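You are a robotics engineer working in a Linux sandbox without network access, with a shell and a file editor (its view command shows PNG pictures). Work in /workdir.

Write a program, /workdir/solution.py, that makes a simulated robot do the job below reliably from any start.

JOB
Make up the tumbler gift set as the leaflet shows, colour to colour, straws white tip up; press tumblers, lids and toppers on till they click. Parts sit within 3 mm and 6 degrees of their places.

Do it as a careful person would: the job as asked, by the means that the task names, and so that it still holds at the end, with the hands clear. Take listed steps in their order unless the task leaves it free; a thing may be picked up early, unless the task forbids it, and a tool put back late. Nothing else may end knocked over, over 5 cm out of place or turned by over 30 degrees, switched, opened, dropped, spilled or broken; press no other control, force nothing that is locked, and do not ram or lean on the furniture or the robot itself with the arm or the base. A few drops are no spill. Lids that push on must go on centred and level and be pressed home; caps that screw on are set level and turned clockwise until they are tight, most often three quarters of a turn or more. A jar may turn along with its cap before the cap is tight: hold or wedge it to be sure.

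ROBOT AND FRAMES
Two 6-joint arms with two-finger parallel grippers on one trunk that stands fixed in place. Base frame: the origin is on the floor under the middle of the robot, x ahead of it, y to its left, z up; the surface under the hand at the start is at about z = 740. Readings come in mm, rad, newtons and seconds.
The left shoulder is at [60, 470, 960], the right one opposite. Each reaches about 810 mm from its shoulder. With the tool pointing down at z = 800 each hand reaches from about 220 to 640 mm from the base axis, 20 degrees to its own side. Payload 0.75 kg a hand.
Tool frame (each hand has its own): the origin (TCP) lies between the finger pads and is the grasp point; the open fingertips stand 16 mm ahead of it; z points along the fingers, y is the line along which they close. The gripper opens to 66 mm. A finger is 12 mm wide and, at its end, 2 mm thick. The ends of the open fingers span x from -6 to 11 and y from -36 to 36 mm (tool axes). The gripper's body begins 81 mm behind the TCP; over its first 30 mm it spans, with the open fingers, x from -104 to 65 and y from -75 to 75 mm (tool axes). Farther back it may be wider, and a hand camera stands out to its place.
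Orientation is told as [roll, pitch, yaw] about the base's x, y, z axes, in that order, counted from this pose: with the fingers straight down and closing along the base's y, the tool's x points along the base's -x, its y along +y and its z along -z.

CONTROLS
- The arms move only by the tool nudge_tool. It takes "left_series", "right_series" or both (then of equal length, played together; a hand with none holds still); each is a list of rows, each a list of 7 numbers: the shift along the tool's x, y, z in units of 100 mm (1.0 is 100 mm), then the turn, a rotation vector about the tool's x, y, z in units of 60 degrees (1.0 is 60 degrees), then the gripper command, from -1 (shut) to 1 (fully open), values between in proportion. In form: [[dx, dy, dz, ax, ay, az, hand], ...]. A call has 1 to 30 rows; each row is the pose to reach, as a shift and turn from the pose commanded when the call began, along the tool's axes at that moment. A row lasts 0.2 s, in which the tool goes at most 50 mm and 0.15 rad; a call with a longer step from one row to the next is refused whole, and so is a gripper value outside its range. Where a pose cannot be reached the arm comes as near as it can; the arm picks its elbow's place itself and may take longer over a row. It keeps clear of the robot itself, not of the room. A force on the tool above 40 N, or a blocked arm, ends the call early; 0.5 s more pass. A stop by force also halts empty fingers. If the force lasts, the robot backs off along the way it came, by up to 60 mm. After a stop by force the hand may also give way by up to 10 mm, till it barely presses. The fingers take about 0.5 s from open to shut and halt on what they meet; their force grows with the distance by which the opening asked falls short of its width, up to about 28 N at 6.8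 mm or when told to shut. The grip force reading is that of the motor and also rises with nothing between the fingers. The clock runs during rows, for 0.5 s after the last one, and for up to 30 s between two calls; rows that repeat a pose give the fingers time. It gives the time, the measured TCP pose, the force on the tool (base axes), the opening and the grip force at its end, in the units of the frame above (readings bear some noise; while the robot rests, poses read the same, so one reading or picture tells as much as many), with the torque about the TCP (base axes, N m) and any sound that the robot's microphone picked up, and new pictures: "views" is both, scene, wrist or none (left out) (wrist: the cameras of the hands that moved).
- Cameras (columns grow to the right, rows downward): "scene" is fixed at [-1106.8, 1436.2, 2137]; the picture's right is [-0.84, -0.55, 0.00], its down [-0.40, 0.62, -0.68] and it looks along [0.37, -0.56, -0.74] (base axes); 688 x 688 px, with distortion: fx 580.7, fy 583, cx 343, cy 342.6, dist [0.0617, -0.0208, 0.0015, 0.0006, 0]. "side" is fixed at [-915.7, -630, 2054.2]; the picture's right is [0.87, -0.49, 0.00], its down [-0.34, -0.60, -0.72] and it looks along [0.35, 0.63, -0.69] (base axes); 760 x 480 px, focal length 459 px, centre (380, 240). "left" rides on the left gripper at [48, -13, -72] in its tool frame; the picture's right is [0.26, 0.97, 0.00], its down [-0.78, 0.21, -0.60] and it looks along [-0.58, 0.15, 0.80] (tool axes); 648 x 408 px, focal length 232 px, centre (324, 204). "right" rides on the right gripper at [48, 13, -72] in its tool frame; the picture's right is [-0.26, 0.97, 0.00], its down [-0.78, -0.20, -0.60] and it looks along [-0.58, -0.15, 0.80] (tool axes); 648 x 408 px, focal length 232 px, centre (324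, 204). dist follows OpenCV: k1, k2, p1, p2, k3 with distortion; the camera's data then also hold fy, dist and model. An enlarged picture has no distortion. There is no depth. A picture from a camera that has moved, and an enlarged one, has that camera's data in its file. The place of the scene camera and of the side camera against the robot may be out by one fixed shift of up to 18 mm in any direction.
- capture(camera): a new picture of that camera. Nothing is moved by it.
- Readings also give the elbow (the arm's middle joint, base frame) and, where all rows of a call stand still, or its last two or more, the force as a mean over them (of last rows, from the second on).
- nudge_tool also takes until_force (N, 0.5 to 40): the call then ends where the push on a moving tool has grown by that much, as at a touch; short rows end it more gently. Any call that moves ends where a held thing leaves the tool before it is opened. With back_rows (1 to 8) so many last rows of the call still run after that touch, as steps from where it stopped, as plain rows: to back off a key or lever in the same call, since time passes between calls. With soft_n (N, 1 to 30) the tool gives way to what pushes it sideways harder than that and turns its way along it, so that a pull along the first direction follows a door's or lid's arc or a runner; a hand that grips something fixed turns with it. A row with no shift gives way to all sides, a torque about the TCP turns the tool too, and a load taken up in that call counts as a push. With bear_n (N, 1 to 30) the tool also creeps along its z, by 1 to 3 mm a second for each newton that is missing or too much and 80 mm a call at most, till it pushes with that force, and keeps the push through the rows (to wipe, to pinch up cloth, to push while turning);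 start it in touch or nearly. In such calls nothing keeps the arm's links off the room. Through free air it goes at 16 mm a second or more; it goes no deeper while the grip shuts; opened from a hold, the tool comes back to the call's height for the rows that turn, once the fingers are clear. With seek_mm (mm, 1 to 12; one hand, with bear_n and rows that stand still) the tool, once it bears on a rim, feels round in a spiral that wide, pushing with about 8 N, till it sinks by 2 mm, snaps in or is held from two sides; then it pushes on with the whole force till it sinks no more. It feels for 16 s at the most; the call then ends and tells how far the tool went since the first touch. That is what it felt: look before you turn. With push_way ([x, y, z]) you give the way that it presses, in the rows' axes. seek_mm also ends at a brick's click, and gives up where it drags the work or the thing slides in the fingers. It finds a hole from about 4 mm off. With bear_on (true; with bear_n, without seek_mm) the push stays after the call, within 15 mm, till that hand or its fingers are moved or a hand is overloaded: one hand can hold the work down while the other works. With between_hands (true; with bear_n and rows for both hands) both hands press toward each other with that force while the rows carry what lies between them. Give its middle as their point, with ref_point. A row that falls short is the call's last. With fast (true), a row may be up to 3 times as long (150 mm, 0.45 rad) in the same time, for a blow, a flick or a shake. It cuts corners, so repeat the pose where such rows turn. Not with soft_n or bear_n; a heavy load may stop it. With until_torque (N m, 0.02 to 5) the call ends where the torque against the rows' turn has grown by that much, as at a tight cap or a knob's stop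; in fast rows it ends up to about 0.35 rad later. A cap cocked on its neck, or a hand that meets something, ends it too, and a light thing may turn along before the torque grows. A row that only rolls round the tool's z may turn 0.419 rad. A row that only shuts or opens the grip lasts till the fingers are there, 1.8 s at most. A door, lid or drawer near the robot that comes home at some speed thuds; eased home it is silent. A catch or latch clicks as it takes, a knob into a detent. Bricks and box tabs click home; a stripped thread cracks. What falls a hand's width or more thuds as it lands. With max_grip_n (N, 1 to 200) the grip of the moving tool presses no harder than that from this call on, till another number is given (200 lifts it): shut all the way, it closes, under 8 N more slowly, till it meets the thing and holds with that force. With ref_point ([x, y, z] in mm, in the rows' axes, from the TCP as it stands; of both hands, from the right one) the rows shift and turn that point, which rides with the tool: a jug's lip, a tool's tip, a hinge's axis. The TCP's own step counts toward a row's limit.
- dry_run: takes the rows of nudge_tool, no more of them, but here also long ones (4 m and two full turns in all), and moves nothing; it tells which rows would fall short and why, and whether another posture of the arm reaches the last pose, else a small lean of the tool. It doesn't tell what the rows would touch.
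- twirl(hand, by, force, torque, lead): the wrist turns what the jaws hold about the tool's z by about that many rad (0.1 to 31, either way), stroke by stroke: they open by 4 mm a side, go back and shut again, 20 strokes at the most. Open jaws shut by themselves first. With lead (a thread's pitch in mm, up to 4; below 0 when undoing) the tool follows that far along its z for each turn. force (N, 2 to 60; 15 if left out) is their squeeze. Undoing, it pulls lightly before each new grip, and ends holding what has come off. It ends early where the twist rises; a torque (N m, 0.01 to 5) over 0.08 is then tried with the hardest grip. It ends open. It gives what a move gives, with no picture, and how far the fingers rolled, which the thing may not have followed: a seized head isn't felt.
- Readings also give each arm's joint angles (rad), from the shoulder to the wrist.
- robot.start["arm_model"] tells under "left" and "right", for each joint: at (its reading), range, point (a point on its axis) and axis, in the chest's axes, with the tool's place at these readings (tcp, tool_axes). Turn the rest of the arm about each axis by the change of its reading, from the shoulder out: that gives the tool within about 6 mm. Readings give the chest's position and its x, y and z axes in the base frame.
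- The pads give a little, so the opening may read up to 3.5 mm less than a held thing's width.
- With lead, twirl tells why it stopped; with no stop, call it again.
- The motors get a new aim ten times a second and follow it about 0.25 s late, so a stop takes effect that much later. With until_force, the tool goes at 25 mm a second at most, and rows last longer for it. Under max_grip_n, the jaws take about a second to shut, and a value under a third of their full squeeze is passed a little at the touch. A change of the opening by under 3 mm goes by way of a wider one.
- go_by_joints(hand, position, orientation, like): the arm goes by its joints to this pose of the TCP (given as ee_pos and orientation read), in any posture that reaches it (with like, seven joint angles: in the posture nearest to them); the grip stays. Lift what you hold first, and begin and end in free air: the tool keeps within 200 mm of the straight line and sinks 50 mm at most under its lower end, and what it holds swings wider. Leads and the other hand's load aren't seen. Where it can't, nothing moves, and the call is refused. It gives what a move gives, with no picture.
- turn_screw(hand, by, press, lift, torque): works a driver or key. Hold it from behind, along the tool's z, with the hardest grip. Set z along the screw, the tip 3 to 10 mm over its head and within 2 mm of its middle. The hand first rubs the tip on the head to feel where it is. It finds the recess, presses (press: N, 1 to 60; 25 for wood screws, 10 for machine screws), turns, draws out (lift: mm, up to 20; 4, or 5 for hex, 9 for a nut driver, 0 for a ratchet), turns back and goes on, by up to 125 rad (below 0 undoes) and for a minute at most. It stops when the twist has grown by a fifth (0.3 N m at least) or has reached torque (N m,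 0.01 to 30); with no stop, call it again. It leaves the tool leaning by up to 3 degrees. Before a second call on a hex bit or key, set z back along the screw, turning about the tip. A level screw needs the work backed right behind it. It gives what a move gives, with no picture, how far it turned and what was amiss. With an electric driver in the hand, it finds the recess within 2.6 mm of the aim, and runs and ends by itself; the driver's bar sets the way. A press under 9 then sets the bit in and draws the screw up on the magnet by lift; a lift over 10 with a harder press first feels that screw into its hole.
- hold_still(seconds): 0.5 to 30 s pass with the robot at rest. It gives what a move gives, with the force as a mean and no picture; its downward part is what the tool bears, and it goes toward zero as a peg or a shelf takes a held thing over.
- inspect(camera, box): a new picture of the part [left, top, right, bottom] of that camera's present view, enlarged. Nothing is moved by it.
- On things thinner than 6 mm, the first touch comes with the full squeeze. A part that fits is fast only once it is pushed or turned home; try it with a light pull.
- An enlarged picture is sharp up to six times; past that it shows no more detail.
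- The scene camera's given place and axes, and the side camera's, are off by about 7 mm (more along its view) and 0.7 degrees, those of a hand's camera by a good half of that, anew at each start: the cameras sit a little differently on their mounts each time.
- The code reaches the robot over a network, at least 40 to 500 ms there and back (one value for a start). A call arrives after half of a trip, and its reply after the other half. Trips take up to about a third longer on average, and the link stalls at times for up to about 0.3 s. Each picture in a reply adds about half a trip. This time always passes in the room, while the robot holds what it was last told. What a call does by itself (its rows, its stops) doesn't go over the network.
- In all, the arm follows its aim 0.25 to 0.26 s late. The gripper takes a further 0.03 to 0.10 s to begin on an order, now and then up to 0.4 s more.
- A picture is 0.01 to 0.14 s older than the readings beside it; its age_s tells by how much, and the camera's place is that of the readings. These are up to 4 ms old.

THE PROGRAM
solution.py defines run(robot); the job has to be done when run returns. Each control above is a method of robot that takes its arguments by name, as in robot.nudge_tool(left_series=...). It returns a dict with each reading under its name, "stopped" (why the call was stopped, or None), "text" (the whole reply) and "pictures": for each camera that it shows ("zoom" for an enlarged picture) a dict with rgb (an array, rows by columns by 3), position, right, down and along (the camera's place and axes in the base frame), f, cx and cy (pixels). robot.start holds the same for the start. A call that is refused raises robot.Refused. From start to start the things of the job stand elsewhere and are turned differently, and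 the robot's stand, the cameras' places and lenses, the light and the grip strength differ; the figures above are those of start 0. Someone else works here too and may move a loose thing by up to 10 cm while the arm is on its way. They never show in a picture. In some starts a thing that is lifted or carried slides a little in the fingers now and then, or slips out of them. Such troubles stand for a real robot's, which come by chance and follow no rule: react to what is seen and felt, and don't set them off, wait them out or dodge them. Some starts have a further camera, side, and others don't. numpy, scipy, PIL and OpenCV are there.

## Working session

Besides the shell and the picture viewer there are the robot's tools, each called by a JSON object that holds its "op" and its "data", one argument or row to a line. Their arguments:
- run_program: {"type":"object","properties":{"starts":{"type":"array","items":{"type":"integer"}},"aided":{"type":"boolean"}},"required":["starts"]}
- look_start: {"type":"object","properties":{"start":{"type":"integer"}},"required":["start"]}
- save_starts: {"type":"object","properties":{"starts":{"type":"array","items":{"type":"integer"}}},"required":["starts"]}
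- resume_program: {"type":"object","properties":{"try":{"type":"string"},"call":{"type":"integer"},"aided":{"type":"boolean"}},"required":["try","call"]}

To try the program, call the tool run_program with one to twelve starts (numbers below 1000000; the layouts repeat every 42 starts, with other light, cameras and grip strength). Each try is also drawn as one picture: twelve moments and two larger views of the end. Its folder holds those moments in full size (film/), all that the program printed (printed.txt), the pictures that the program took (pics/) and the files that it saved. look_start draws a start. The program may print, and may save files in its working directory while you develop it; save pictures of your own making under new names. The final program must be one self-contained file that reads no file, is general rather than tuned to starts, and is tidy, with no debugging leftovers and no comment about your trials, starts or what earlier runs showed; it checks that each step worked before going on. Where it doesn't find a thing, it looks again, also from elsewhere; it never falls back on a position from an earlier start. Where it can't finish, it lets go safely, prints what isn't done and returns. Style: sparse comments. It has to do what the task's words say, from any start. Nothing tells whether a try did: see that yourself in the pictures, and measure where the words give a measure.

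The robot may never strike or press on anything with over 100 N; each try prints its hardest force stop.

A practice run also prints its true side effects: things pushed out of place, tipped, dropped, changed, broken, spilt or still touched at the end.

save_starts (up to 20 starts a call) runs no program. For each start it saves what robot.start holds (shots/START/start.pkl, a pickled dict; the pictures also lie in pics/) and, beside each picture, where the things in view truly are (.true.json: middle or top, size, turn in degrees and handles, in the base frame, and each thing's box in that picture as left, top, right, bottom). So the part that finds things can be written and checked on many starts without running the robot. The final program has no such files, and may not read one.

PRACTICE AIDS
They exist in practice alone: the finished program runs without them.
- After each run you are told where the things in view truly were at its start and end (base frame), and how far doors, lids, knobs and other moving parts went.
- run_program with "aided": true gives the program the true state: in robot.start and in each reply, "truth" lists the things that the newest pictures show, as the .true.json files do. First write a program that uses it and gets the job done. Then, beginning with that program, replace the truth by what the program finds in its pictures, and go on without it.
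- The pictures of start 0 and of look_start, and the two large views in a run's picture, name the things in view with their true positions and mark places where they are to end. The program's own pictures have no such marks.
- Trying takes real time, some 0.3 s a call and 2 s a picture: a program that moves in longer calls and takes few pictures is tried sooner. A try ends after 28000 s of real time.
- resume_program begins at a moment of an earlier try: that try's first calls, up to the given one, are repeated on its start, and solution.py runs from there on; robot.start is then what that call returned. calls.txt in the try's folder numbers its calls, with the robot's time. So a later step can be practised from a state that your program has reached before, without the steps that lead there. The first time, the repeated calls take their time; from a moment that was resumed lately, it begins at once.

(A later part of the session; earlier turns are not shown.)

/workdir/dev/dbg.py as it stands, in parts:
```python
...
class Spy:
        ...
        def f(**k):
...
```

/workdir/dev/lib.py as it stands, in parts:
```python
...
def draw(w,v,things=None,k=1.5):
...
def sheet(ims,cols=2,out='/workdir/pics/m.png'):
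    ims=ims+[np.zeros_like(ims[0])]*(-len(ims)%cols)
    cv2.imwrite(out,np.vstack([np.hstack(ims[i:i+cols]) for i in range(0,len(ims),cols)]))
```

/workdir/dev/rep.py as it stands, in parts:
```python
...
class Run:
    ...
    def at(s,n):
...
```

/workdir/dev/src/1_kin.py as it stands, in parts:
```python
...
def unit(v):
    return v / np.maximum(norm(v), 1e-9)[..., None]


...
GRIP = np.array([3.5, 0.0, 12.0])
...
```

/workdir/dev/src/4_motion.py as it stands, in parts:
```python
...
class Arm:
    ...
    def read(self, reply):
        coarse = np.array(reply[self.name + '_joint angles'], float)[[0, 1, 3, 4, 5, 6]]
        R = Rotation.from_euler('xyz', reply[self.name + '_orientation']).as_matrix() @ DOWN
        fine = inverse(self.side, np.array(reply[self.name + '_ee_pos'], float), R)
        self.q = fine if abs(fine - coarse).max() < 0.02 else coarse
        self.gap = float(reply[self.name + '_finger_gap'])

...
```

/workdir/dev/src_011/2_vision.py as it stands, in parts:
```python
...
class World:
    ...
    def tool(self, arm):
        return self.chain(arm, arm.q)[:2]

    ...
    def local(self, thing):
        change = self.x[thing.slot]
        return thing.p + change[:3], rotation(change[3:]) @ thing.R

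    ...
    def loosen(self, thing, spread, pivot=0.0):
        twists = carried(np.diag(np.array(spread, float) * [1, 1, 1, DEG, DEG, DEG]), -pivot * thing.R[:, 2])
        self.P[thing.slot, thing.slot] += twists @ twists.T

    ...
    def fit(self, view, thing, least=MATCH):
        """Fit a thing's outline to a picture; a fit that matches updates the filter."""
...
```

```bash
cd /workdir; cat dev/rep.py; cat dev/dbg.py; cat dev/build.sh; cat dev/m1.py; cat dev/ed.py; cat dev/sm.py
```

```text
exec(open('/workdir/dev/lib.py').read())
from PIL import Image
class A: pass
class Run:
    def __init__(s,name):
        s.dir=(glob.glob('/workdir/runs/'+name.replace('_','_start')) or glob.glob(f'/workdir/runs/{name}*'))[0]; s.D=pickle.load(open(s.dir+'/log.pkl','rb')); s.log=s.D['log']; s.looks=dict(s.D['looks'])
        files=[f for f in sorted(glob.glob(s.dir+'/pics/*.png'),key=lambda f:int(os.path.basename(f).split('_')[0])) if not os.path.basename(f).startswith('000') and not f.endswith(('scene.png','side.png'))]
        calls=[i+1 for i,(n,k,o) in enumerate(s.log) for c in o['pictures'] if c not in('scene','side')]
        s.file=dict(zip(calls,files))
    def truth(s,n,first=False):
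        T={}
        for _,k,o in s.log[:n]:
            for t in o.get('truth') or []: T[t['name']]=t
        return T
    def pic(s,n):
        p=dict(next(iter(s.log[n-1][2]['pictures'].values()))); p['rgb']=np.array(Image.open(s.file[n]).convert('RGB')); return p
    def at(s,n):
        d=pickle.loads(s.looks[n]); arms=[]
        for a in d['arms']:
            b=A(); b.__dict__.update(a); arms.append(b)
        w=World(arms)
        for kind,col,i,p,R,h,seated in d['things']:
            t=Thing(kind,col,i); t.p,t.R,t.holder,t.seated=p,R,None if h is None else arms[h],seated; w.things.append(t)
        for t,g in zip(w.things,d["grasped"]): t.grasped=g
        w.x,w.P=d['x'],d['P']
        return w,w.view(arms[d['arm']],s.pic(n)),[w.things[i] for i in d['want']]
if __name__=='__main__':
    r=Run(sys.argv[1]); ims=[]; raw='raw' in sys.argv; k=float(os.environ.get('K',1.2))
    for n in [int(a) for a in sys.argv[2:] if a.isdigit()] or sorted(r.looks):
        w,v,ts=r.at(n); print(n,[(str(t),w.fit(v,t)) for t in ts])
        im=draw(w,v,ts,k) if not raw else cv2.resize(np.clip(v.image,0,255).astype(np.uint8),None,fx=k,fy=k,interpolation=cv2.INTER_CUBIC)[::-1,::-1,::-1].copy()
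        im=cv2.resize(im,(int(648*k),int(408*k))); cv2.putText(im,str(n),(5,20),0,.7,(0,255,255),2); ims.append(im)
    sheet(ims,int(os.environ.get('C',2)))
import pickle, time, copy, os
np.set_printoptions(linewidth=200,suppress=True,precision=1)
class Debug:
    def __init__(s): s.looks=[]; s.servos=[]; s.log=[]; s.T={}; s.t0=time.time(); s.out=open('notes.txt','w') if os.environ.get('OFFLINE') is None else None
    def note(s,*a):
        a=[x*1000 if isinstance(x,np.ndarray) and x.shape==(6,) else x for x in a]
        print(f'[{len(s.log)}]',*a,file=s.out,flush=True)
    def force(s,arm): return 'F',np.array(s.last[arm.name+'_wrist_force']).tolist(),s.last[arm.name+'_gripper_force']
    def servo(s,arm,before,path,way,commands,free):
        s.servos.append(dict(n=len(s.log),side=arm.side,before=before,path=path,way=way,cmd=commands,q=arm.q,trim=arm.trim.copy(),free=free,payload=arm.payload,F=s.last[arm.name+'_wrist_force'],tq=s.last[arm.name+'_torque']))
    def look(s,job,view,things):
        im,free=view.image,view.free; view.image=view.free=None; t=view.tints; view.tints={}
        s.looks.append((len(s.log),pickle.dumps(pack(job.world,view,things)))); view.image,view.free,view.tints=im,free,t
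    def looked(s,job,view,fits):
        s.note('  look',view.arm.name[0],f'f{view.f:.0f}',' | '.join(f'{t} {f.seen} {f.share:.2f} {f.surprise:.0f}'+('' if matches(f) else ' !!') for t,f in fits.items()))
    def name(s,t): return 'gift stand' if t.kind=='stand' else t.colour+' '+{'tumbler':'skinny tumbler','lid':'straw lid','topper':'straw topper'}.get(t.kind,t.kind)
    def state(s,job,thing,tag):
        w=job.world; msg=''
        if s.aided:
            job.driver.call('capture',camera=(thing.holder or s.arm).name); a=s.T.get(s.name(thing)); b=s.T.get(s.name(job.base_of(thing)))
            msg=f"TRUE {a['centre']} z{a['foot_top_z']} tilt {a['tilt']} base {b['centre']} z{b['foot_top_z']} t{b['tilt']}"
        s.arm=thing.holder or s.arm
        s.note(' ',tag,'est off',w.pose(thing)[0]-job.seat(thing),'lean',w.pose(thing)[1][:2,2]/DEG,'click' if job.driver.clicked else '',s.force(s.arm),s.arm.gap,msg)
    def plan(s,job,thing,plan):
        h=plan.hold
        if h:
            a=job.world.pose(thing)[1][:,2]
            s.note(f'{thing}: {h.arm.name} cost {plan.cost:.1f} tilt {np.arctan2(-a@h.R[:,0],-a@h.R[:,2])/DEG:.0f} yaw {bearing(h.R[:,1])/DEG-90:.0f} h {h.height:.0f} axis z {a[2]:.2f} skew {h.skew/DEG:.0f}',plan.spot,plan.meeting and plan.meeting[0])
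        else:
            g=job.grip_of(thing); s.note(f'  held cost {plan.cost:.1f} tilt {g.tilt[0]/DEG:.0f} h {g.height[0]:.0f}',plan.spot,plan.meeting and plan.meeting[0],plan.taker and (plan.taker.height,plan.taker.R[:,2]))
    def located(s,job,thing):
        w=job.world; a=s.T.get(s.name(thing)) if s.aided else None
        s.note(f'located {thing}',*(['NOT'] if thing.p is None else [w.point(thing,thing.height/2),w.pose(thing)[1][:,2]*100]),a and f"TRUE {a['centre']} z{a['foot_top_z']} tilt {a['tilt']} yaw {a['yaw']}")
    def mishap(s,thing,m):
        import traceback
        s.note(f'MISHAP {thing}: {m}'+('' if isinstance(m,Mishap) else traceback.format_exc()))
    def save(s):
        pickle.dump(dict(looks=s.looks,servos=s.servos,log=s.log),open('log.pkl','wb')); print('calls',len(s.log),'wall',round(time.time()-s.t0),'sim',s.last['time_s'])
def pack(w,view,things):
    ix=lambda a:None if a is None else w.arms.index(a)
    return dict(x=w.x,P=w.P,arms=[dict(name=a.name,side=a.side,q=a.q,gap=a.gap,balance=a.balance) for a in w.arms],arm=ix(view.arm),
        things=[(t.kind,t.colour,t.slot.start,t.p,t.R,ix(t.holder),t.seated) for t in w.things],grasped=[t.grasped for t in w.things],want=[w.things.index(t) for t in things])
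DBG=Debug()
class Spy:
    open_last=0
    def __init__(s,robot):
        s.r=robot; s.start=robot.start; s.Refused=robot.Refused; DBG.aided='truth' in robot.start; s.seen(robot.start)
    def seen(s,o):
        if 'left_ee_pos' in o: DBG.last=o
        for t in o.get('truth') or []: DBG.T[t['name']]=t
    def __getattr__(s,name):
        def f(**k):
            if name=='nudge_tool' and s.open_last:
                for row in next(iter(k.values()))[-s.open_last:]: row[6]=1.0
                s.open_last=0
            t=time.time(); o=getattr(s.r,name)(**k); s.seen(o); d=dict(o); d['wall']=time.time()-t
            d['pictures']={c:{a:b for a,b in p.items() if a!='rgb'} for c,p in o.get('pictures',{}).items()}; DBG.log.append((name,k,d))
            odd=[l for l in o['text'].split('\n') if 'cx and cy' not in l and l!='taken' and l and not l.startswith(('left','right','chest','inspect','nudge_tool time','go_by_joints time','capture','time_s'))]
            if odd or o['stopped']: DBG.note('   TEXT',o['stopped'],odd)
            return o
        return f
#!/bin/bash
cd /workdir; cat dev/src/*.py dev/dbg.py $@ > solution.py; python3 -c "import ast;ast.parse(open('solution.py').read())"
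def run(robot):
    import traceback
    job=Job(Spy(robot))
    try:
        job.assemble()
    except Exception: traceback.print_exc(); DBG.note(traceback.format_exc())
    finally:
        print('not done:',[str(t) for t in job.parts.values() if not t.seated]); DBG.save()
def sub(f,a,b):
    f='/workdir/dev/'+(f if f.endswith('.py') else 'src/'+[x for x in __import__('os').listdir('/workdir/dev/src') if x.startswith(f)][0]); s=open(f).read(); assert s.count(a)==1,(f,s.count(a),a); open(f,'w').write(s.replace(a,b,1))
# one line per part from notes
import sys,re,glob,numpy as np
def num(s): return [float(x) for x in re.findall(r'-?\d+\.?\d*',s)]
for run in sys.argv[1:]:
  for d in sorted(glob.glob('/workdir/runs/'+(run.replace('_','_start') if '_' in run else run+'_*'))):
    print('==',d[14:]); line=''
    for l in open(d+'/notes.txt'):
        if not l.startswith('['): continue
        n=l[1:l.index(']')]; b=l[l.index(']')+1:].strip()
        m=re.match(r'(\w+) (\w+): (\w)\w+ cost (\S+) tilt (\S+)(.*)',b)
        if m:
            if line: print(line)
            line=f'{n:>3} {m[1][:2]} {m[2][:4]} {m[3]} c{m[4]} t{m[5]}'+(' VIA' if '[' in m[6] else '')
        elif b.startswith('observe'): line+=' o'+re.search(r'doubt (\S+)',b)[1]
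        elif b.startswith('look') and '!!' in b:
            for p in b.split('|'):
                k=re.search(r'(\w+) (\d+) \S+ \d+ !!',p)
                if k and int(k[2])>=15: line+=f' !{b[5]}{k[1][:3]}'
        elif b.startswith(('above','left est','pressed')) and 'TRUE' in b:
            t=num(b.split('TRUE')[1]); line+=f' {b[0].upper()}({t[0]-t[6]:.0f},{t[1]-t[7]:.0f},t{t[5]:.0f})' if 'boot' not in line[:12] else ''
        elif b.startswith('above'): line+=' A'
        elif b.startswith('pushed'): line+=' p%.0f'%num(b.split("'F'")[1])[2]
        elif 'snap' in b: line+=' SNAP'
        elif 'thud' in b: line+=' THUD'
        elif b.startswith('MISHAP'): line+=f'\n      [{n}] '+b[7:110]
        elif b.startswith(('located','dropped')): line+=f'\n      [{n}] '+b[:150]
    print(line)
```

```bash
cd /workdir; grep -A1 retry runs/01[0-2]*/notes.txt runs/009*/notes.txt | cut -c1-190; ls runs; cat dev/lib.py
```

```text
runs/010_start0/notes.txt:[702]   retry Fit(seen=25, share=np.float64(0.2), surprise=np.float64(1.0490512789294606))
runs/010_start0/notes.txt-[702]   look r f1112 teal straw 49 0.43 1 !! | teal topper 27 1.00 0
--
runs/010_start1/notes.txt:[577]   retry Fit(seen=48, share=np.float64(0.20833333333333334), surprise=np.float64(0.2972554250926634))
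runs/010_start1/notes.txt-[577]   look r f232 purple straw 48 0.21 0 !!
--
runs/010_start1/notes.txt:[579]   retry Fit(seen=48, share=np.float64(0.20833333333333334), surprise=np.float64(0.13475183964599563))
runs/010_start1/notes.txt-[579]   look r f232 purple straw 48 0.21 0 !!
--
runs/010_start1/notes.txt:[587]   retry Fit(seen=48, share=np.float64(0.20833333333333334), surprise=np.float64(0.11012239799780078))
runs/010_start1/notes.txt-[587]   look r f232 purple straw 48 0.21 0 !!
--
runs/010_start1/notes.txt:[595]   retry Fit(seen=48, share=np.float64(0.20833333333333334), surprise=np.float64(0.10659311968459545))
runs/010_start1/notes.txt-[595]   look r f232 purple straw 48 0.21 0 !!
--
runs/010_start1/notes.txt:[604]   retry Fit(seen=48, share=np.float64(0.20833333333333334), surprise=np.float64(0.0878757400990623))
runs/010_start1/notes.txt-[604]   look r f232 purple straw 48 0.21 0 !!
--
runs/010_start7/notes.txt:[535]   retry Fit(seen=108, share=np.float64(0.42592592592592593), surprise=np.float64(0.3573841515461176))
runs/010_start7/notes.txt-[535]   look l f232 purple tumbler 108 0.43 0 !!
--
runs/010_start7/notes.txt:[538]   retry Fit(seen=105, share=np.float64(0.3047619047619048), surprise=np.float64(1.7412383396580993))
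runs/010_start7/notes.txt-[538]   look l f232 purple tumbler 105 0.30 2 !!
--
runs/010_start7/notes.txt:[540]   retry Fit(seen=194, share=np.float64(0.36082474226804123), surprise=np.float64(7.229725058652958))
runs/010_start7/notes.txt-[540]   look r f443 purple tumbler 194 0.36 7 !!
--
runs/010_start7/notes.txt:[544]   retry Fit(seen=106, share=np.float64(0.3113207547169811), surprise=np.float64(0.7327414540068977))
runs/010_start7/notes.txt-[544]   look l f232 purple tumbler 106 0.31 1 !!
--
runs/010_start7/notes.txt:[546]   retry Fit(seen=197, share=np.float64(0.23857868020304568), surprise=np.float64(5.3261720807088135))
runs/010_start7/notes.txt-[546]   look r f446 purple tumbler 197 0.24 5 !!
--
runs/012_start13/notes.txt:[239]   retry Fit(seen=171, share=np.float64(0.39766081871345027), surprise=np.float64(0.811437804466565))
runs/012_start13/notes.txt-[239]   look l f232 teal tumbler 171 0.40 1 !!
--
runs/012_start13/notes.txt:[241]   retry Fit(seen=142, share=np.float64(0.323943661971831), surprise=np.float64(0.2129871990367888))
runs/012_start13/notes.txt-[241]   look l f232 teal boot 2 0.00 0 !! | teal tumbler 142 0.32 0 !!
--
runs/012_start13/notes.txt:[243]   retry Fit(seen=148, share=np.float64(0.30405405405405406), surprise=np.float64(0.30271646263677066))
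runs/012_start13/notes.txt-[243]   look l f352 teal boot 16 0.88 0 | teal tumbler 148 0.30 0 !!
runs/012_start13/notes.txt:[244]   retry Fit(seen=107, share=np.float64(0.3925233644859813), surprise=np.float64(0.859248983065785))
runs/012_start13/notes.txt-[244]   look r f598 teal boot 8 0.62 0 | teal tumbler 107 0.39 1 !!
--
runs/012_start13/notes.txt:[249]   retry Fit(seen=143, share=np.float64(0.3076923076923077), surprise=np.float64(0.14510594810006577))
runs/012_start13/notes.txt-[249]   look l f232 teal boot 1 0.00 0 !! | teal tumbler 143 0.31 0 !!
--
runs/012_start13/notes.txt:[251]   retry Fit(seen=147, share=np.float64(0.32653061224489793), surprise=np.float64(0.03106244724204878))
runs/012_start13/notes.txt-[251]   look l f352 teal boot 10 1.00 0 | teal tumbler 147 0.33 0 !!
--
runs/012_start13/notes.txt:[255]   retry Fit(seen=149, share=np.float64(0.3087248322147651), surprise=np.float64(0.34904230836319966))
runs/012_start13/notes.txt-[255]   look l f357 teal boot 11 1.00 0 | teal tumbler 149 0.31 0 !!
--
runs/012_start13/notes.txt:[259]   retry Fit(seen=152, share=np.float64(0.3092105263157895), surprise=np.float64(1.4365892296615999))
runs/012_start13/notes.txt-[259]   look l f357 teal boot 12 1.00 0 | teal tumbler 152 0.31 1 !!
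--
runs/012_start13/notes.txt:[262]   retry Fit(seen=148, share=np.float64(0.32432432432432434), surprise=np.float64(0.2869299045894706))
runs/012_start13/notes.txt-[262]   look l f366 teal boot 14 1.00 1 | teal tumbler 148 0.32 0 !!
--
runs/012_start3/notes.txt:[275]   retry Fit(seen=119, share=np.float64(0.3949579831932773), surprise=np.float64(0.05448165286190575))
runs/012_start3/notes.txt-[275]   look l f232 purple boot 0 0.00 0 !! | purple tumbler 119 0.39 0 !!
--
runs/012_start3/notes.txt:[277]   retry Fit(seen=128, share=np.float64(0.3828125), surprise=np.float64(0.08739893214979613))
runs/012_start3/notes.txt-[277]   look l f344 purple boot 0 0.00 0 !! | purple tumbler 128 0.38 0 !!
--
runs/012_start3/notes.txt:[280]   retry Fit(seen=127, share=np.float64(0.3937007874015748), surprise=np.float64(0.40642142663961317))
runs/012_start3/notes.txt-[280]   look l f342 purple boot 0 0.00 0 !! | purple tumbler 127 0.39 0 !!
--
runs/012_start3/notes.txt:[283]   retry Fit(seen=128, share=np.float64(0.359375), surprise=np.float64(1.139918610676755))
runs/012_start3/notes.txt-[283]   look l f341 purple boot 0 0.00 0 !! | purple tumbler 128 0.36 1 !!
--
runs/012_start3/notes.txt:[286]   retry Fit(seen=122, share=np.float64(0.3442622950819672), surprise=np.float64(1.919114749486908))
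runs/012_start3/notes.txt-[286]   look l f341 purple boot 0 0.00 0 !! | purple tumbler 122 0.34 2 !!
--
runs/012_start8/notes.txt:[81]   retry Fit(seen=67, share=np.float64(0.2835820895522388), surprise=np.float64(0.5170331574064777))
runs/012_start8/notes.txt-[81]   look r f1057 stand 172 0.15 7 !! | purple boot 65 0.95 1
003_start0
004_start3
004_start8
005_start3
006_start3
007_start4
008_start11
008_start2
008_start20
008_start23
008_start25
008_start26
008_start28
008_start9
009_start11
009_start2
009_start4
009_start9
010_start0
010_start1
010_start23
010_start7
011_start12
011_start17
011_start2
011_start5
012_start13
012_start3
012_start6
012_start8
import glob,pickle,sys,json,os,time
if os.path.exists("/workdir/pics/m.png"): os.remove("/workdir/pics/m.png")
for _f in sorted(glob.glob('/workdir/dev/src/*.py')): exec(compile(open(_f).read(),_f,'exec'))
np.set_printoptions(linewidth=200,suppress=True,precision=2)
def truth(s):
    d={}
    for f in glob.glob(f'/workdir/shots/{s}/pics/*.true.json'):
        for t in json.load(open(f))['things']: d[t['name']]=t
    return d
def tname(t): return 'gift stand' if t.kind=='stand' else t.colour+' '+{'tumbler':'skinny tumbler','lid':'straw lid','topper':'straw topper'}.get(t.kind,t.kind)
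def tpose(t,T):
    a=T[tname(t)]; p=np.r_[a['centre'][:2],a['foot_top_z'][0]]; R=spin(2,a['yaw']*DEG)
    if t.kind=='stand': p=p+6*R[:,1]
    return p,R
def draw(w,v,things=None,k=1.5):
    im=cv2.resize(np.clip(v.image,0,255).astype(np.uint8),None,fx=k,fy=k,interpolation=cv2.INTER_CUBIC); w.aim(v)
    for t in (things or w.known()):
        for paint,X,N,ro in (w.outlines(v,t) if t else w.finger_outlines(v)):
            uv=v.project(X); n=unit((N@v.R)[:,:2]); sc=v.f/np.median(v.depth(X)); d,ok=v.edges(uv,n,paint,t and t.colour,2*max(1,sc/2.5),sc)
            for a,b,g in zip(uv,d,ok):
                c=(0,255,0) if g and abs(b)<max(.9,.3*sc*ro) else (255,255,0) if g else (255,0,0)
                cv2.circle(im,tuple(np.round(((a+.5)*k-.5)*8).astype(int)),8,c,-1,cv2.LINE_AA,3)
    m=cv2.resize(v.free,None,fx=k,fy=k)>.5
    cv2.drawContours(im,cv2.findContours(m.astype(np.uint8),cv2.RETR_LIST,cv2.CHAIN_APPROX_NONE)[0],-1,(0,120,255),1)
    return im[::-1,::-1,::-1].copy()
def sheet(ims,cols=2,out='/workdir/pics/m.png'):
    ims=ims+[np.zeros_like(ims[0])]*(-len(ims)%cols)
    cv2.imwrite(out,np.vstack([np.hstack(ims[i:i+cols]) for i in range(0,len(ims),cols)]))
```

```bash
cd /workdir; export OMP_NUM_THREADS=1 OPENBLAS_NUM_THREADS=1
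cat > /tmp/sl.py <<'EOF'
import sys
sys.argv=sys.argv[:1]+sys.argv[1:]
args=sys.argv[1:]
__name__='x'
exec(open('/workdir/dev/rep.py').read())
ims=[]
for a in args:
    run,n=a.split(':'); n=int(n); r=Run(run); w,v,ts=r.at(n)
    t=[t for t in ts if t.holder][0]
    for o in ts:
        if o is not t: w.fit(v,o)
    x0,P0=w.x,w.P
    down=unit(-w.tool(t.holder)[1][2]*[1,0,1])
    print(a,t,'grasped',t.grasped,'down',down,'axis',w.local(t)[1][:,2])
    best=None
    for s in (0,7,14,21,28,35):
        w.x,w.P=x0.copy(),P0.copy(); w.x[t.slot][:3]+=s*down
        w.loosen(t,[4,.5,4,1,6,1],t.grasped)
        t0=time.time(); f=w.fit(v,t,0.5); p,R=w.local(t)
        print('  ',s,f.seen,round(f.share,2),round(f.surprise,1),'h',round((GRIP-p)@R[:,2],1),R[:,2],'p',p,round(time.time()-t0,2))
        if best is None or f.share>best[0]: best=f.share,w.x,w.P
    w.x,w.P=best[1:]
    im=draw(w,v,[t],1.2); ims.append(cv2.resize(im,(777,489)))
sheet(ims,2)
EOF
python3 /tmp/sl.py 012_13:239 012_13:244 012_3:275 010_7:535 010_7:540 010_1:577; grep -n "" runs/012_start3/notes.txt | sed -n '/\[25[0-9]\]/,/\[292\]/p' | cut -c1-170 | head -70
```

```text
012_13:239 teal tumbler grasped 108.89429598921694 down [0.17 0.   0.99] axis [-0.17  0.   -0.99]
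   0 172 0.41 0.1 h 109.2 [-0.17  0.   -0.99] p [ 22.33  -0.   119.55] 0.26
   7 179 0.44 0.1 h 116.2 [-0.17  0.   -0.99] p [ 23.52  -0.   126.45] 0.24
   14 186 0.48 0.4 h 123.2 [-0.17  0.   -0.99] p [ 24.71  -0.   133.34] 0.24
   21 194 0.76 0.1 h 131.1 [-0.17 -0.   -0.98] p [ 25.55   0.07 141.28] 0.06
   28 192 0.62 1.9 h 132.6 [-0.14  0.01 -0.99] p [ 21.    -1.58 143.4 ] 0.23
   35 205 0.34 0.3 h 144.2 [-0.17  0.   -0.99] p [ 28.29  -0.   154.04] 0.23
012_13:244 teal tumbler grasped 108.89429598921694 down [ 0.17 -0.    0.99] axis [-0.17  0.   -0.99]
   0 109 0.38 0.5 h 109.2 [-0.17  0.   -0.99] p [ 22.33  -0.   119.55] 0.23
   7 106 0.81 9.3 h 131.0 [-0.18  0.01 -0.98] p [ 25.05  -1.24 141.25] 0.06
   14 105 0.82 3.0 h 131.2 [-0.18  0.01 -0.98] p [ 25.12  -1.31 141.37] 0.05
   21 105 0.82 0.3 h 131.3 [-0.18  0.01 -0.98] p [ 25.21  -0.92 141.54] 0.04
   28 105 0.82 1.7 h 131.5 [-0.18  0.01 -0.98] p [ 25.23  -1.27 141.7 ] 0.04
   35 105 0.82 6.7 h 131.7 [-0.18  0.01 -0.98] p [ 25.26  -1.2  141.87] 0.06
012_3:275 purple tumbler grasped 80.0 down [-0.76  0.    0.65] axis [ 0.76 -0.   -0.65]
   0 120 0.39 0.0 h 79.2 [ 0.76 -0.   -0.65] p [-57.34  -0.04  62.73] 0.26
   7 177 0.31 4.8 h 86.2 [ 0.76 -0.   -0.65] p [-62.69  -0.04  67.25] 0.24
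   14 166 0.31 7.8 h 93.2 [ 0.76 -0.   -0.65] p [-68.04  -0.04  71.76] 0.24
   21 182 0.25 4.6 h 100.2 [ 0.76 -0.   -0.65] p [-73.38  -0.04  76.28] 0.23
   28 181 0.19 3.7 h 107.2 [ 0.76 -0.   -0.65] p [-78.73  -0.04  80.8 ] 0.21
   35 177 0.35 7.5 h 114.2 [ 0.76 -0.   -0.65] p [-84.07  -0.04  85.32] 0.21
010_7:535 purple tumbler grasped 45.0 down [0.33 0.   0.94] axis [-0.76  0.    0.65]
   0 108 0.45 0.3 h 44.3 [-0.76  0.    0.65] p [ 36.9   -0.   -17.11] 0.22
   7 107 0.46 2.5 h 41.7 [-0.76  0.    0.65] p [ 39.21  -0.   -10.5 ] 0.17
   14 103 0.35 3.9 h 39.2 [-0.76  0.    0.65] p [41.52 -0.   -3.89] 0.17
   21 104 0.27 6.9 h 36.6 [-0.76  0.    0.65] p [43.83 -0.    2.72] 0.17
   28 109 0.08 0.1 h 34.1 [-0.76  0.    0.65] p [46.13 -0.    9.33] 0.17
   35 102 0.1 1.7 h 31.5 [-0.76  0.    0.65] p [48.44 -0.   15.94] 0.16
010_7:540 purple tumbler grasped 45.0 down [ 0.73 -0.    0.68] axis [-0.76  0.    0.65]
   0 194 0.57 4.1 h 42.8 [-0.76 -0.04  0.64] p [ 34.78   0.93 -17.33] 0.26
   7 194 0.31 2.6 h 45.1 [-0.76  0.    0.65] p [ 42.04  -0.   -12.36] 0.23
   14 204 0.19 4.5 h 45.9 [-0.76  0.    0.65] p [47.19 -0.   -7.61] 0.23
   21 223 0.09 7.6 h 46.7 [-0.76  0.    0.65] p [52.33 -0.   -2.86] 0.24
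   28 228 0.07 4.8 h 47.5 [-0.76  0.    0.65] p [57.47 -0.    1.89] 0.23
   35 228 0.05 2.9 h 48.3 [-0.76  0.    0.65] p [62.62 -0.    6.63] 0.23
010_1:577 purple straw grasped 112.0 down [0.05 0.   1.  ] axis [ 0.98 -0.   -0.19]
   0 48 0.21 0.2 h 111.5 [ 0.98 -0.   -0.19] p [-105.64    0.     34.85] 0.11
   7 46 0.22 2.2 h 112.5 [ 0.98 -0.   -0.19] p [-105.3     0.     41.84] 0.08
   14 44 0.23 7.2 h 113.5 [ 0.98 -0.   -0.19] p [-104.97    0.     48.83] 0.08
   21 47 0.23 15.7 h 114.5 [ 0.98 -0.   -0.19] p [-104.63    0.     55.82] 0.08
   28 50 0.24 27.3 h 115.5 [ 0.98 -0.   -0.19] p [-104.3     0.     62.81] 0.08
   35 48 0.0 0.0 h 116.5 [ 0.98 -0.   -0.19] p [-103.96    0.     69.81] 0.08
266:[250]   travel left lift 0 pull 0 spare 36 ends [60. 60.]
267:[252]   travel left lift 0 pull 0 spare 36 ends [60. 60.]
268:[254]   travel left lift 0 pull 0 spare 32 ends [60. 60.]
269:[255]   travel right lift 0 pull 0 spare 31 ends [60.  55.3]
270:[257]   sightings 0.62 [489.  401.8 769.5] [-0.1 -1.  -0. ] 0.35 [746.9 597.3 808.8] [-1.  -0.1  0.1] 0.35 [429.  333.2 827. ] [-0.5 -0.8  0.3] 0.17 [484.3 350.2 925.
271:[257]   travel right lift 0 pull 0 spare 33 ends [54.6 60. ]
272:[258]   travel left lift 0 pull 0 spare 26 ends [60.  49.9]
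273:[260]   travel left lift 0 pull 0 spare 18 ends [49.6 60. ]
274:[262]   travel left lift 0 pull 0 spare 36 ends [60. 60.]
275:[264]   pose 0.77 merit 25 [487.  394.  771.8] [ 0.  -1.  -0.1] ['120 0.61', '135 0.49', '230 0.50']
276:[264]   pose 0.77 merit -6 [486.5 395.7 770.8] [-0.  1.  0.] ['213 0.61', '135 0.45', '128 0.27']
277:[264] located purple tumbler [487.  394.  771.8] [  0.1 -99.7  -7.3] TRUE [489.0, 393.0, 775.0] z[735.0, 815.0] tilt 86 yaw 2.0
278:[264] purple tumbler: left cost 10.2 tilt -50 yaw -270 h 80 axis z -0.07 None None
279:[264]   travel left lift 0 pull 0 spare 9 ends [60. 33.]
280:[266]   look l f439 purple tumbler 73 0.74 4
281:[268]   look l f434 purple tumbler 80 0.61 2
282:[268]   servo [-0.5  2.5 -0.6]
283:[270]   look l f338 purple tumbler 171 0.68 6
284:[270]   servo [ 1.1  0.9 -0.7]
285:[271]   gap 53.4 ('F', [5.3, -3.8, 0.4], 33.0)
286:[273]   look l f232 purple tumbler 158 0.70 0
287:[273]   held cost 7.9 tilt -50 h 79 None None None
288:[273]   travel left lift 120 pull 0 spare 0 ends [25.  25.9]
289:[275]   retry Fit(seen=119, share=np.float64(0.3949579831932773), surprise=np.float64(0.05448165286190575))
290:[275]   look l f232 purple boot 0 0.00 0 !! | purple tumbler 119 0.39 0 !!
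291:[275]   observe cost 12.2 doubt 7.0 at -140
292:[275]   travel right lift 0 pull 0 spare 6 ends [60. 60.]
293:[277]   retry Fit(seen=128, share=np.float64(0.3828125), surprise=np.float64(0.08739893214979613))
294:[277]   look l f344 purple boot 0 0.00 0 !! | purple tumbler 128 0.38 0 !!
295:[278]   look r f477 purple boot 21 1.00 0 | purple tumbler 67 0.64 0
296:[278]   observe cost 12.1 doubt 2.3 at -149
297:[278]   travel right lift 30 pull 0 spare 4 ends [60.  42.5]
298:[280]   retry Fit(seen=127, share=np.float64(0.3937007874015748), surprise=np.float64(0.40642142663961317))
299:[280]   look l f342 purple boot 0 0.00 0 !! | purple tumbler 127 0.39 0 !!
300:[281]   look r f573 purple boot 7 0.86 0 !! | purple tumbler 94 0.54 0
301:[281]   observe cost 11.8 doubt 1.0 at 73
302:[281]   travel right lift 60 pull 0 spare 23 ends [41.4 60. ]
303:[283]   retry Fit(seen=128, share=np.float64(0.359375), surprise=np.float64(1.139918610676755))
304:[283]   look l f341 purple boot 0 0.00 0 !! | purple tumbler 128 0.36 1 !!
305:[284]   look r f468 purple boot 26 0.92 2 | purple tumbler 62 0.55 1
306:[286]   retry Fit(seen=122, share=np.float64(0.3442622950819672), surprise=np.float64(1.919114749486908))
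307:[286]   look l f341 purple boot 0 0.00 0 !! | purple tumbler 122 0.34 2 !!
308:[287]   look r f518 purple boot 15 0.93 2 | purple tumbler 65 0.49 1
309:[288]   servo [-0.2 -0.5 -0.2]
310:[289]   above est off [-0.2 -0.4 25.3] lean [ 0.  -0.1]  ('F', [-0.5, -0.8, -3.0], 33.4) 53.4 TRUE [465.0, 203.0, 857.0] z[792.0, 923.0] tilt 179 base [465.0, 204.0, 
311:[291]   in est off [-0.2 -0.  15.9] lean [-0.1  0.1]  ('F', [8.0, -0.9, -3.0], 32.4) 53.4 TRUE [465.0, 204.0, 848.0] z[782.0, 913.0] tilt 179 base [465.0, 204.0, 775.
312:[293]   down est off [ 0.1 -0.4 -0.5] lean [0.1 0.2]  ('F', [9.2, -1.6, -0.9], 33.0) 53.4 TRUE [465.0, 204.0, 831.0] z[766.0, 897.0] tilt 179 base [465.0, 203.0, 775.
313:[294]   pushed [-0.2  0.5 -0. ] ('F', [2.2, -4.9, 17.5], 32.8)
314:[295]   pushed [ 0.7  4.5 -0. ] ('F', [5.7, -10.3, 17.8], 33.1)
315:[296]    TEXT stopped in row 5 (left hand): the held thing left the tool; the commanded pose is now the measured one ['stopped in row 5 (left hand): the held thing le
316:[296] MISHAP purple tumbler: the left arm was stopped: stopped in row 5 (left hand): the held thing left the tool; the commanded pose is now the measured one
317:[297] dropped purple tumbler [471.9 275.5 706.5]
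318:[300]   travel right lift 0 pull 0 spare -1 ends [16.9 60. ]
319:[301]   travel left lift 0 pull 0 spare 0 ends [-18.8  60. ]
320:[303]   travel left lift 0 pull 0 spare 36 ends [60. 60.]
321:[305]   travel left lift 0 pull 0 spare 36 ends [60. 60.]
322:[307]   travel left lift 0 pull 0 spare 36 ends [60. 60.]
323:[308]   travel right lift 0 pull 0 spare 31 ends [60.  55.3]
324:[310]   sightings 0.55 [457.6 211.6 829.6] [ 0.  0. -1.] 0.19 [503.2 354.3 921.6] [-0.7 -0.7  0.3] 0.20 [755.2 616.5 801.5] [-0.9  0.5 -0.1] 0.39 [424.6 178.3 887.1] 
325:[310]   travel right lift 0 pull 0 spare 35 ends [57.3 60. ]
326:[311]   travel left lift 0 pull 0 spare 36 ends [60. 60.]
327:[313]   travel left lift 0 pull 0 spare 36 ends [60. 60.]
328:[315]   travel left lift 0 pull 0 spare 36 ends [60. 60.]
329:[317]   travel left lift 0 pull 0 spare 36 ends [60. 60.]
330:[318]   travel right lift 0 pull 0 spare 35 ends [60.  58.8]
331:[320]   pose 0.69 merit -145 [451.9 210.9 824.9] [-0.1 -0.  -1. ] ['102 0.21', '123 0.27', '116 0.33', '104 0.35']
332:[320]   pose 0.68 merit -230 [453.4 213.4 829.6] [ 0.1 -0.   1. ] ['201 0.19', '208 0.34', '205 0.28', '193 0.26']
333:[320]   pose 0.69 merit -134 [451.9 210.9 807. ] [-0. -0. -1.] ['101 0.15', '105 0.30', '111 0.36', '98 0.33']
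334:[320]   pose 0.68 merit -221 [453.4 213.4 807. ] [0. 0. 1.] ['193 0.11', '197 0.21', '199 0.14', '188 0.23']
335:[320]   travel right lift 0 pull 0 spare 36 ends [60. 60.]
```

View /workdir/pics/m.png

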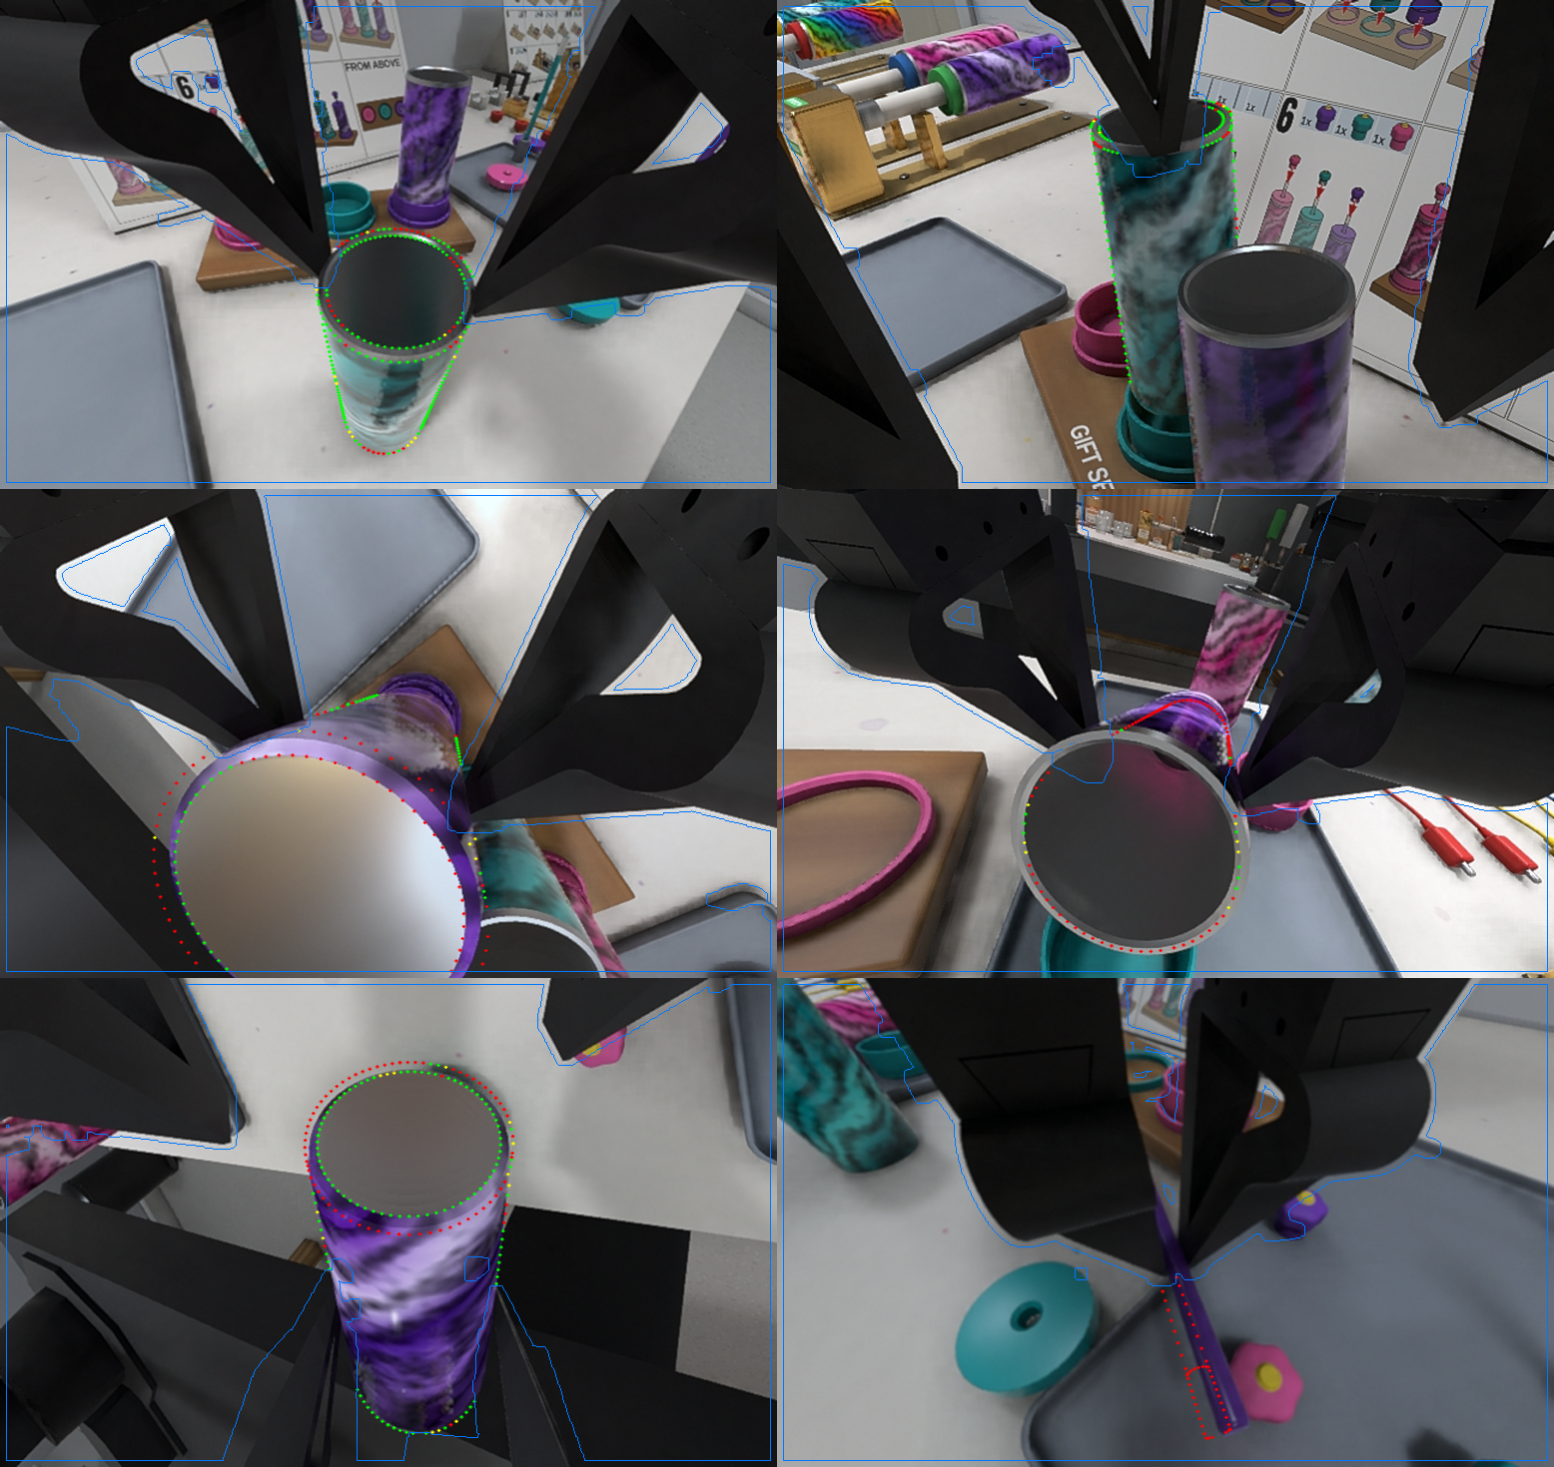

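```bash
cd /workdir; export OMP_NUM_THREADS=1 OPENBLAS_NUM_THREADS=1; cp -r dev/src dev/src_012b; grep -n "grasped" dev/src/*.py dev/*.py | cut -c1-170; cat dev/src/1_kin.py
```

```text
dev/src/2_vision.py:35:        self.holder, self.grasped = None, 0.0
dev/src/2_vision.py:485:            depth = (self.point(thing, thing.grasped) - view.p) * 0.3 / thing.radius if in_hand else np.zeros(3)
dev/src/5_pilot.py:207:                world.loosen(thing, [5, 0.5, 5, 1, 8, 1], thing.grasped)
dev/src/5_pilot.py:213:                    world.loosen(thing, [1.5, 0.3, 1.5, 0.5, 3, 0.5], thing.grasped)
dev/src/8_job.py:76:        thing.grasped, arm.payload = hold.height, handling.mass
dev/src/8_job.py:118:        world.loosen(thing, [1.0, 0.2, 1.0, 0.4, 1.5, 0.4], thing.grasped)
dev/src/8_job.py:150:        self.world.loosen(thing, [1, 0.3, 1, 0.5, 3, 0.5], thing.grasped)
dev/src/8_job.py:221:            world.loosen(thing, np.array([1.0, 0.2, 1.0, 0.4, 1.5, 0.4]) * (1 + thing.counts['mishaps'] / 2), thing.grasped)
dev/dbg.py:42:        things=[(t.kind,t.colour,t.slot.start,t.p,t.R,ix(t.holder),t.seated) for t in w.things],grasped=[t.grasped for t in w.things],want=[w.things.index(t
dev/rep.py:24:        for t,g in zip(w.things,d["grasped"]): t.grasped=g
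dev/tr.py:14:            if t.kind!='stand' and tc(T,t) is not None: s+=f'| {t} err {ec(w,t)-tc(T,t)} '+(f'local {w.local(t)[0]+w.local(t)[1][:,2]*t.grasped} ' if t.holde
"""Make up the tumbler gift set: boots, tumblers, lids, straws and toppers, colour to colour.

One Kalman filter holds the arms' calibration and the pose of every part. It is fed by fitting
the parts' outlines to the pictures of the hand cameras, and every grasp and fit is steered by it.
"""
import itertools
from collections import Counter, namedtuple
from contextlib import contextmanager

import cv2
import numpy as np
from scipy import ndimage
from scipy.spatial import cKDTree
from scipy.spatial.transform import Rotation

# ---------------------------------------------------------------- geometry (mm, rad, N)

TABLE = 740.0
TRAY_FLOOR = 744.0
UP = np.array([0.0, 0.0, 1.0])
DOWN = np.diag([-1.0, 1.0, -1.0])
DEG = np.pi / 180


def norm(v):
    return np.linalg.norm(v, axis=-1)


def unit(v):
    return v / np.maximum(norm(v), 1e-9)[..., None]


def ramp(x, low, high):
    return np.clip((x - low) / (high - low), 0, 1)


def rotation(vector):
    return Rotation.from_rotvec(vector).as_matrix()


def rotvec(matrix):
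    return Rotation.from_matrix(matrix).as_rotvec()


def spin(axis, angle):
    angle = np.asarray(angle, float)
    i, j = (axis + 1) % 3, (axis + 2) % 3
    m = np.zeros(angle.shape + (3, 3))
    m[..., axis, axis] = 1
    m[..., i, i] = m[..., j, j] = np.cos(angle)
    m[..., j, i] = np.sin(angle)
    m[..., i, j] = -np.sin(angle)
    return m


def swing(a, b):
    """The least rotation that takes direction a to direction b."""
    axis = np.cross(a, b)
    return rotation(unit(axis) * np.arctan2(norm(axis), a @ b))


def bearing(v):
    return np.arctan2(v[..., 1], v[..., 0])


def wrapped(angle, period=2 * np.pi):
    return (angle + period / 2) % period - period / 2


def frame(axis):
    """Axes whose z is the given direction and whose y is level."""
    return spin(2, bearing(axis)) @ spin(1, np.arccos(np.clip(axis[..., 2], -1, 1)))


def attitude(yaw, tilt):
    """Tool axes with level jaws; a positive tilt leans the hand towards its camera."""
    return spin(2, yaw) @ spin(1, -np.asarray(tilt)) @ DOWN


def carried(twists, arm):
    """Twists (6 by n) told about a point that lies `arm` farther on."""
    moved = twists.copy()
    moved[:3] += np.cross(twists[3:].T, arm).T
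    return moved


# ---------------------------------------------------------------- the arms

UPPER_ARM, FOREARM, HAND = np.hypot(300, 59.55), 300.0, 199.8
CRANK = np.arctan2(59.55, 300)
LOWEST = np.array([-3.0, -1.75, 0.1, -2.95, 0.24, -2.95])
HIGHEST = np.array([3.0, 1.2, 3.05, 2.95, 2.12, 2.95])
GRIP = np.array([3.5, 0.0, 12.0])

Chain = namedtuple('Chain', 'p R elbow wrist axes')


def shoulder(side):
    return np.array([60.0, -470.0 * side, 960.0])


def forward(side, q):
    waist = spin(2, side * q[..., 0])
    elbow = shoulder(side) + (waist @ spin(1, q[..., 1] + CRANK))[..., 2] * UPPER_ARM
    forearm = waist @ spin(1, q[..., 1] + q[..., 2])
    wrist = elbow + forearm[..., 2] * FOREARM
    rolled = forearm @ spin(2, side * q[..., 3])
    R = rolled @ spin(1, q[..., 4]) @ spin(2, side * q[..., 5])
    axes = np.stack([side * waist[..., 2], waist[..., 1], waist[..., 1],
                     side * forearm[..., 2], rolled[..., 1], side * R[..., 2]], -2)
    return Chain(wrist + R[..., 2] * HAND, R, elbow, wrist, axes)


def inverse(side, p, R):
    """Joint angles with the wrist bent downward; NaN beyond reach."""
    d = p - R[..., 2] * HAND - shoulder(side)
    span = norm(d)
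    span = np.where((span > 60) & (span < UPPER_ARM + FOREARM - 0.2), span, np.nan)
    heading = bearing(d)
    slope = np.arctan2(norm(d[..., :2]), d[..., 2])
    upper = slope - np.arccos((UPPER_ARM ** 2 + span ** 2 - FOREARM ** 2) / (2 * UPPER_ARM * span))
    fore = slope + np.arccos((FOREARM ** 2 + span ** 2 - UPPER_ARM ** 2) / (2 * FOREARM * span))
    m = np.swapaxes(spin(2, heading) @ spin(1, fore), -1, -2) @ R
    return np.stack([side * heading, upper - CRANK, fore - upper + CRANK,
                     side * np.arctan2(m[..., 1, 2], m[..., 0, 2]),
                     np.arccos(np.clip(m[..., 2, 2], -1, 1)),
                     side * np.arctan2(m[..., 2, 1], -m[..., 2, 0])], -1)


def within_limits(q):
    return ((q >= LOWEST) & (q <= HIGHEST)).all(-1)


def levers(side, chain, point):
    """How a point of the hand moves with each joint (... by 6 by 3)."""
    base = np.broadcast_to(shoulder(side), chain.p.shape)
    pivots = np.stack([base, base, chain.elbow] + [chain.wrist] * 3, -2)
    return np.cross(chain.axes, point[..., None, :] - pivots)


def gravity(side, q, payload=0.0):
    """Torque of the arm's weight about each joint, in N m."""
    chain = forward(side, q)
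    hand = chain.wrist + chain.R @ np.array([-15.0, 0.0, 90.0])
    masses = ((0.8, (shoulder(side) + 2 * chain.elbow) / 3, 2),
              (0.74, 0.4 * chain.elbow + 0.6 * chain.wrist, 3), (0.7, hand, 6), (payload, chain.p, 6))
    return sum(-0.00981 * kg * levers(side, chain, centre)[..., 2] * (np.arange(6) < joints)
               for kg, centre, joints in masses)


def camera_mount(side):
    along = unit(np.array([-0.5768, -0.1528 * side, 0.8025]))
    right = np.array([-0.256 * side, 0.9667, 0.0])
    right = unit(right - along * (right @ along))
    return np.array([48.0, 12.7 * side, -72.0]), np.stack([right, np.cross(along, right), along], 1)


# Cross-sections of a finger (x from, x to, y from, y to, z) and the hand's blocks, in tool axes.
FINGER = np.array([[-2, 8, 0, 2.5, 16], [-12.5, 15, 2.5, 15, -14], [-23, 32, 5, 24, -42],
                   [-27, 29, 4, 25, -55], [-23, 18, 3, 26, -81]])
FINGER_EDGES = (((-1.81, 0, 16), (-12.31, 2.88, -14), (-1, -1, 0)),
                ((-1.81, 0, 16), (7.9, 0, 15.9), (0, -1, 1)),
                ((7.87, 2.36, 16), (12.06, 10.61, -4), (1, 1, 1)))


def hand_blocks(side):
    return (((-30, 25), (-75, 75), (-105, -81)), ((-30, 25), (-30, 30), (-210, -105)),
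            ((-106, -60), (-24, 24), (-135, -92)), ((-60, -30), (-15, 15), (-135, -105)),
            ((25, 66), (13 * side - 12, 13 * side + 12), (-98, -68)))


def finger_hulls(gap):
    rings = [[[(x, k * (gap / 2 + y), s[4]) for x in s[:2] for y in s[2:4]] for s in FINGER] for k in (1, -1)]
    return [np.array(a + b) for finger in rings for a, b in zip(finger, finger[1:])]


def finger_points(gap):
    heights = np.r_[np.arange(16, -15, -5), np.arange(-24, -82, -9)]
    sections = np.stack([np.interp(-heights, -FINGER[:, 4], column) for column in FINGER.T], 1)
    return np.array([(x, k * (gap / 2 + y), s[4]) for s in sections for k in (1, -1)
                     for x, y in ((s[0], s[2]), (s[1], s[2]), (s[0], s[3]), (s[1], s[3]),
                                  (s[:2].mean(), s[3]))])


def block_points(side):
    points = []
    for block in hand_blocks(side):
        ticks = [np.linspace(a, b, int((b - a) / 20) + 2) for a, b in block]
        points += [p for p in itertools.product(*ticks) if any(c in ends for c, ends in zip(p, block))]
    return np.array(points)
```

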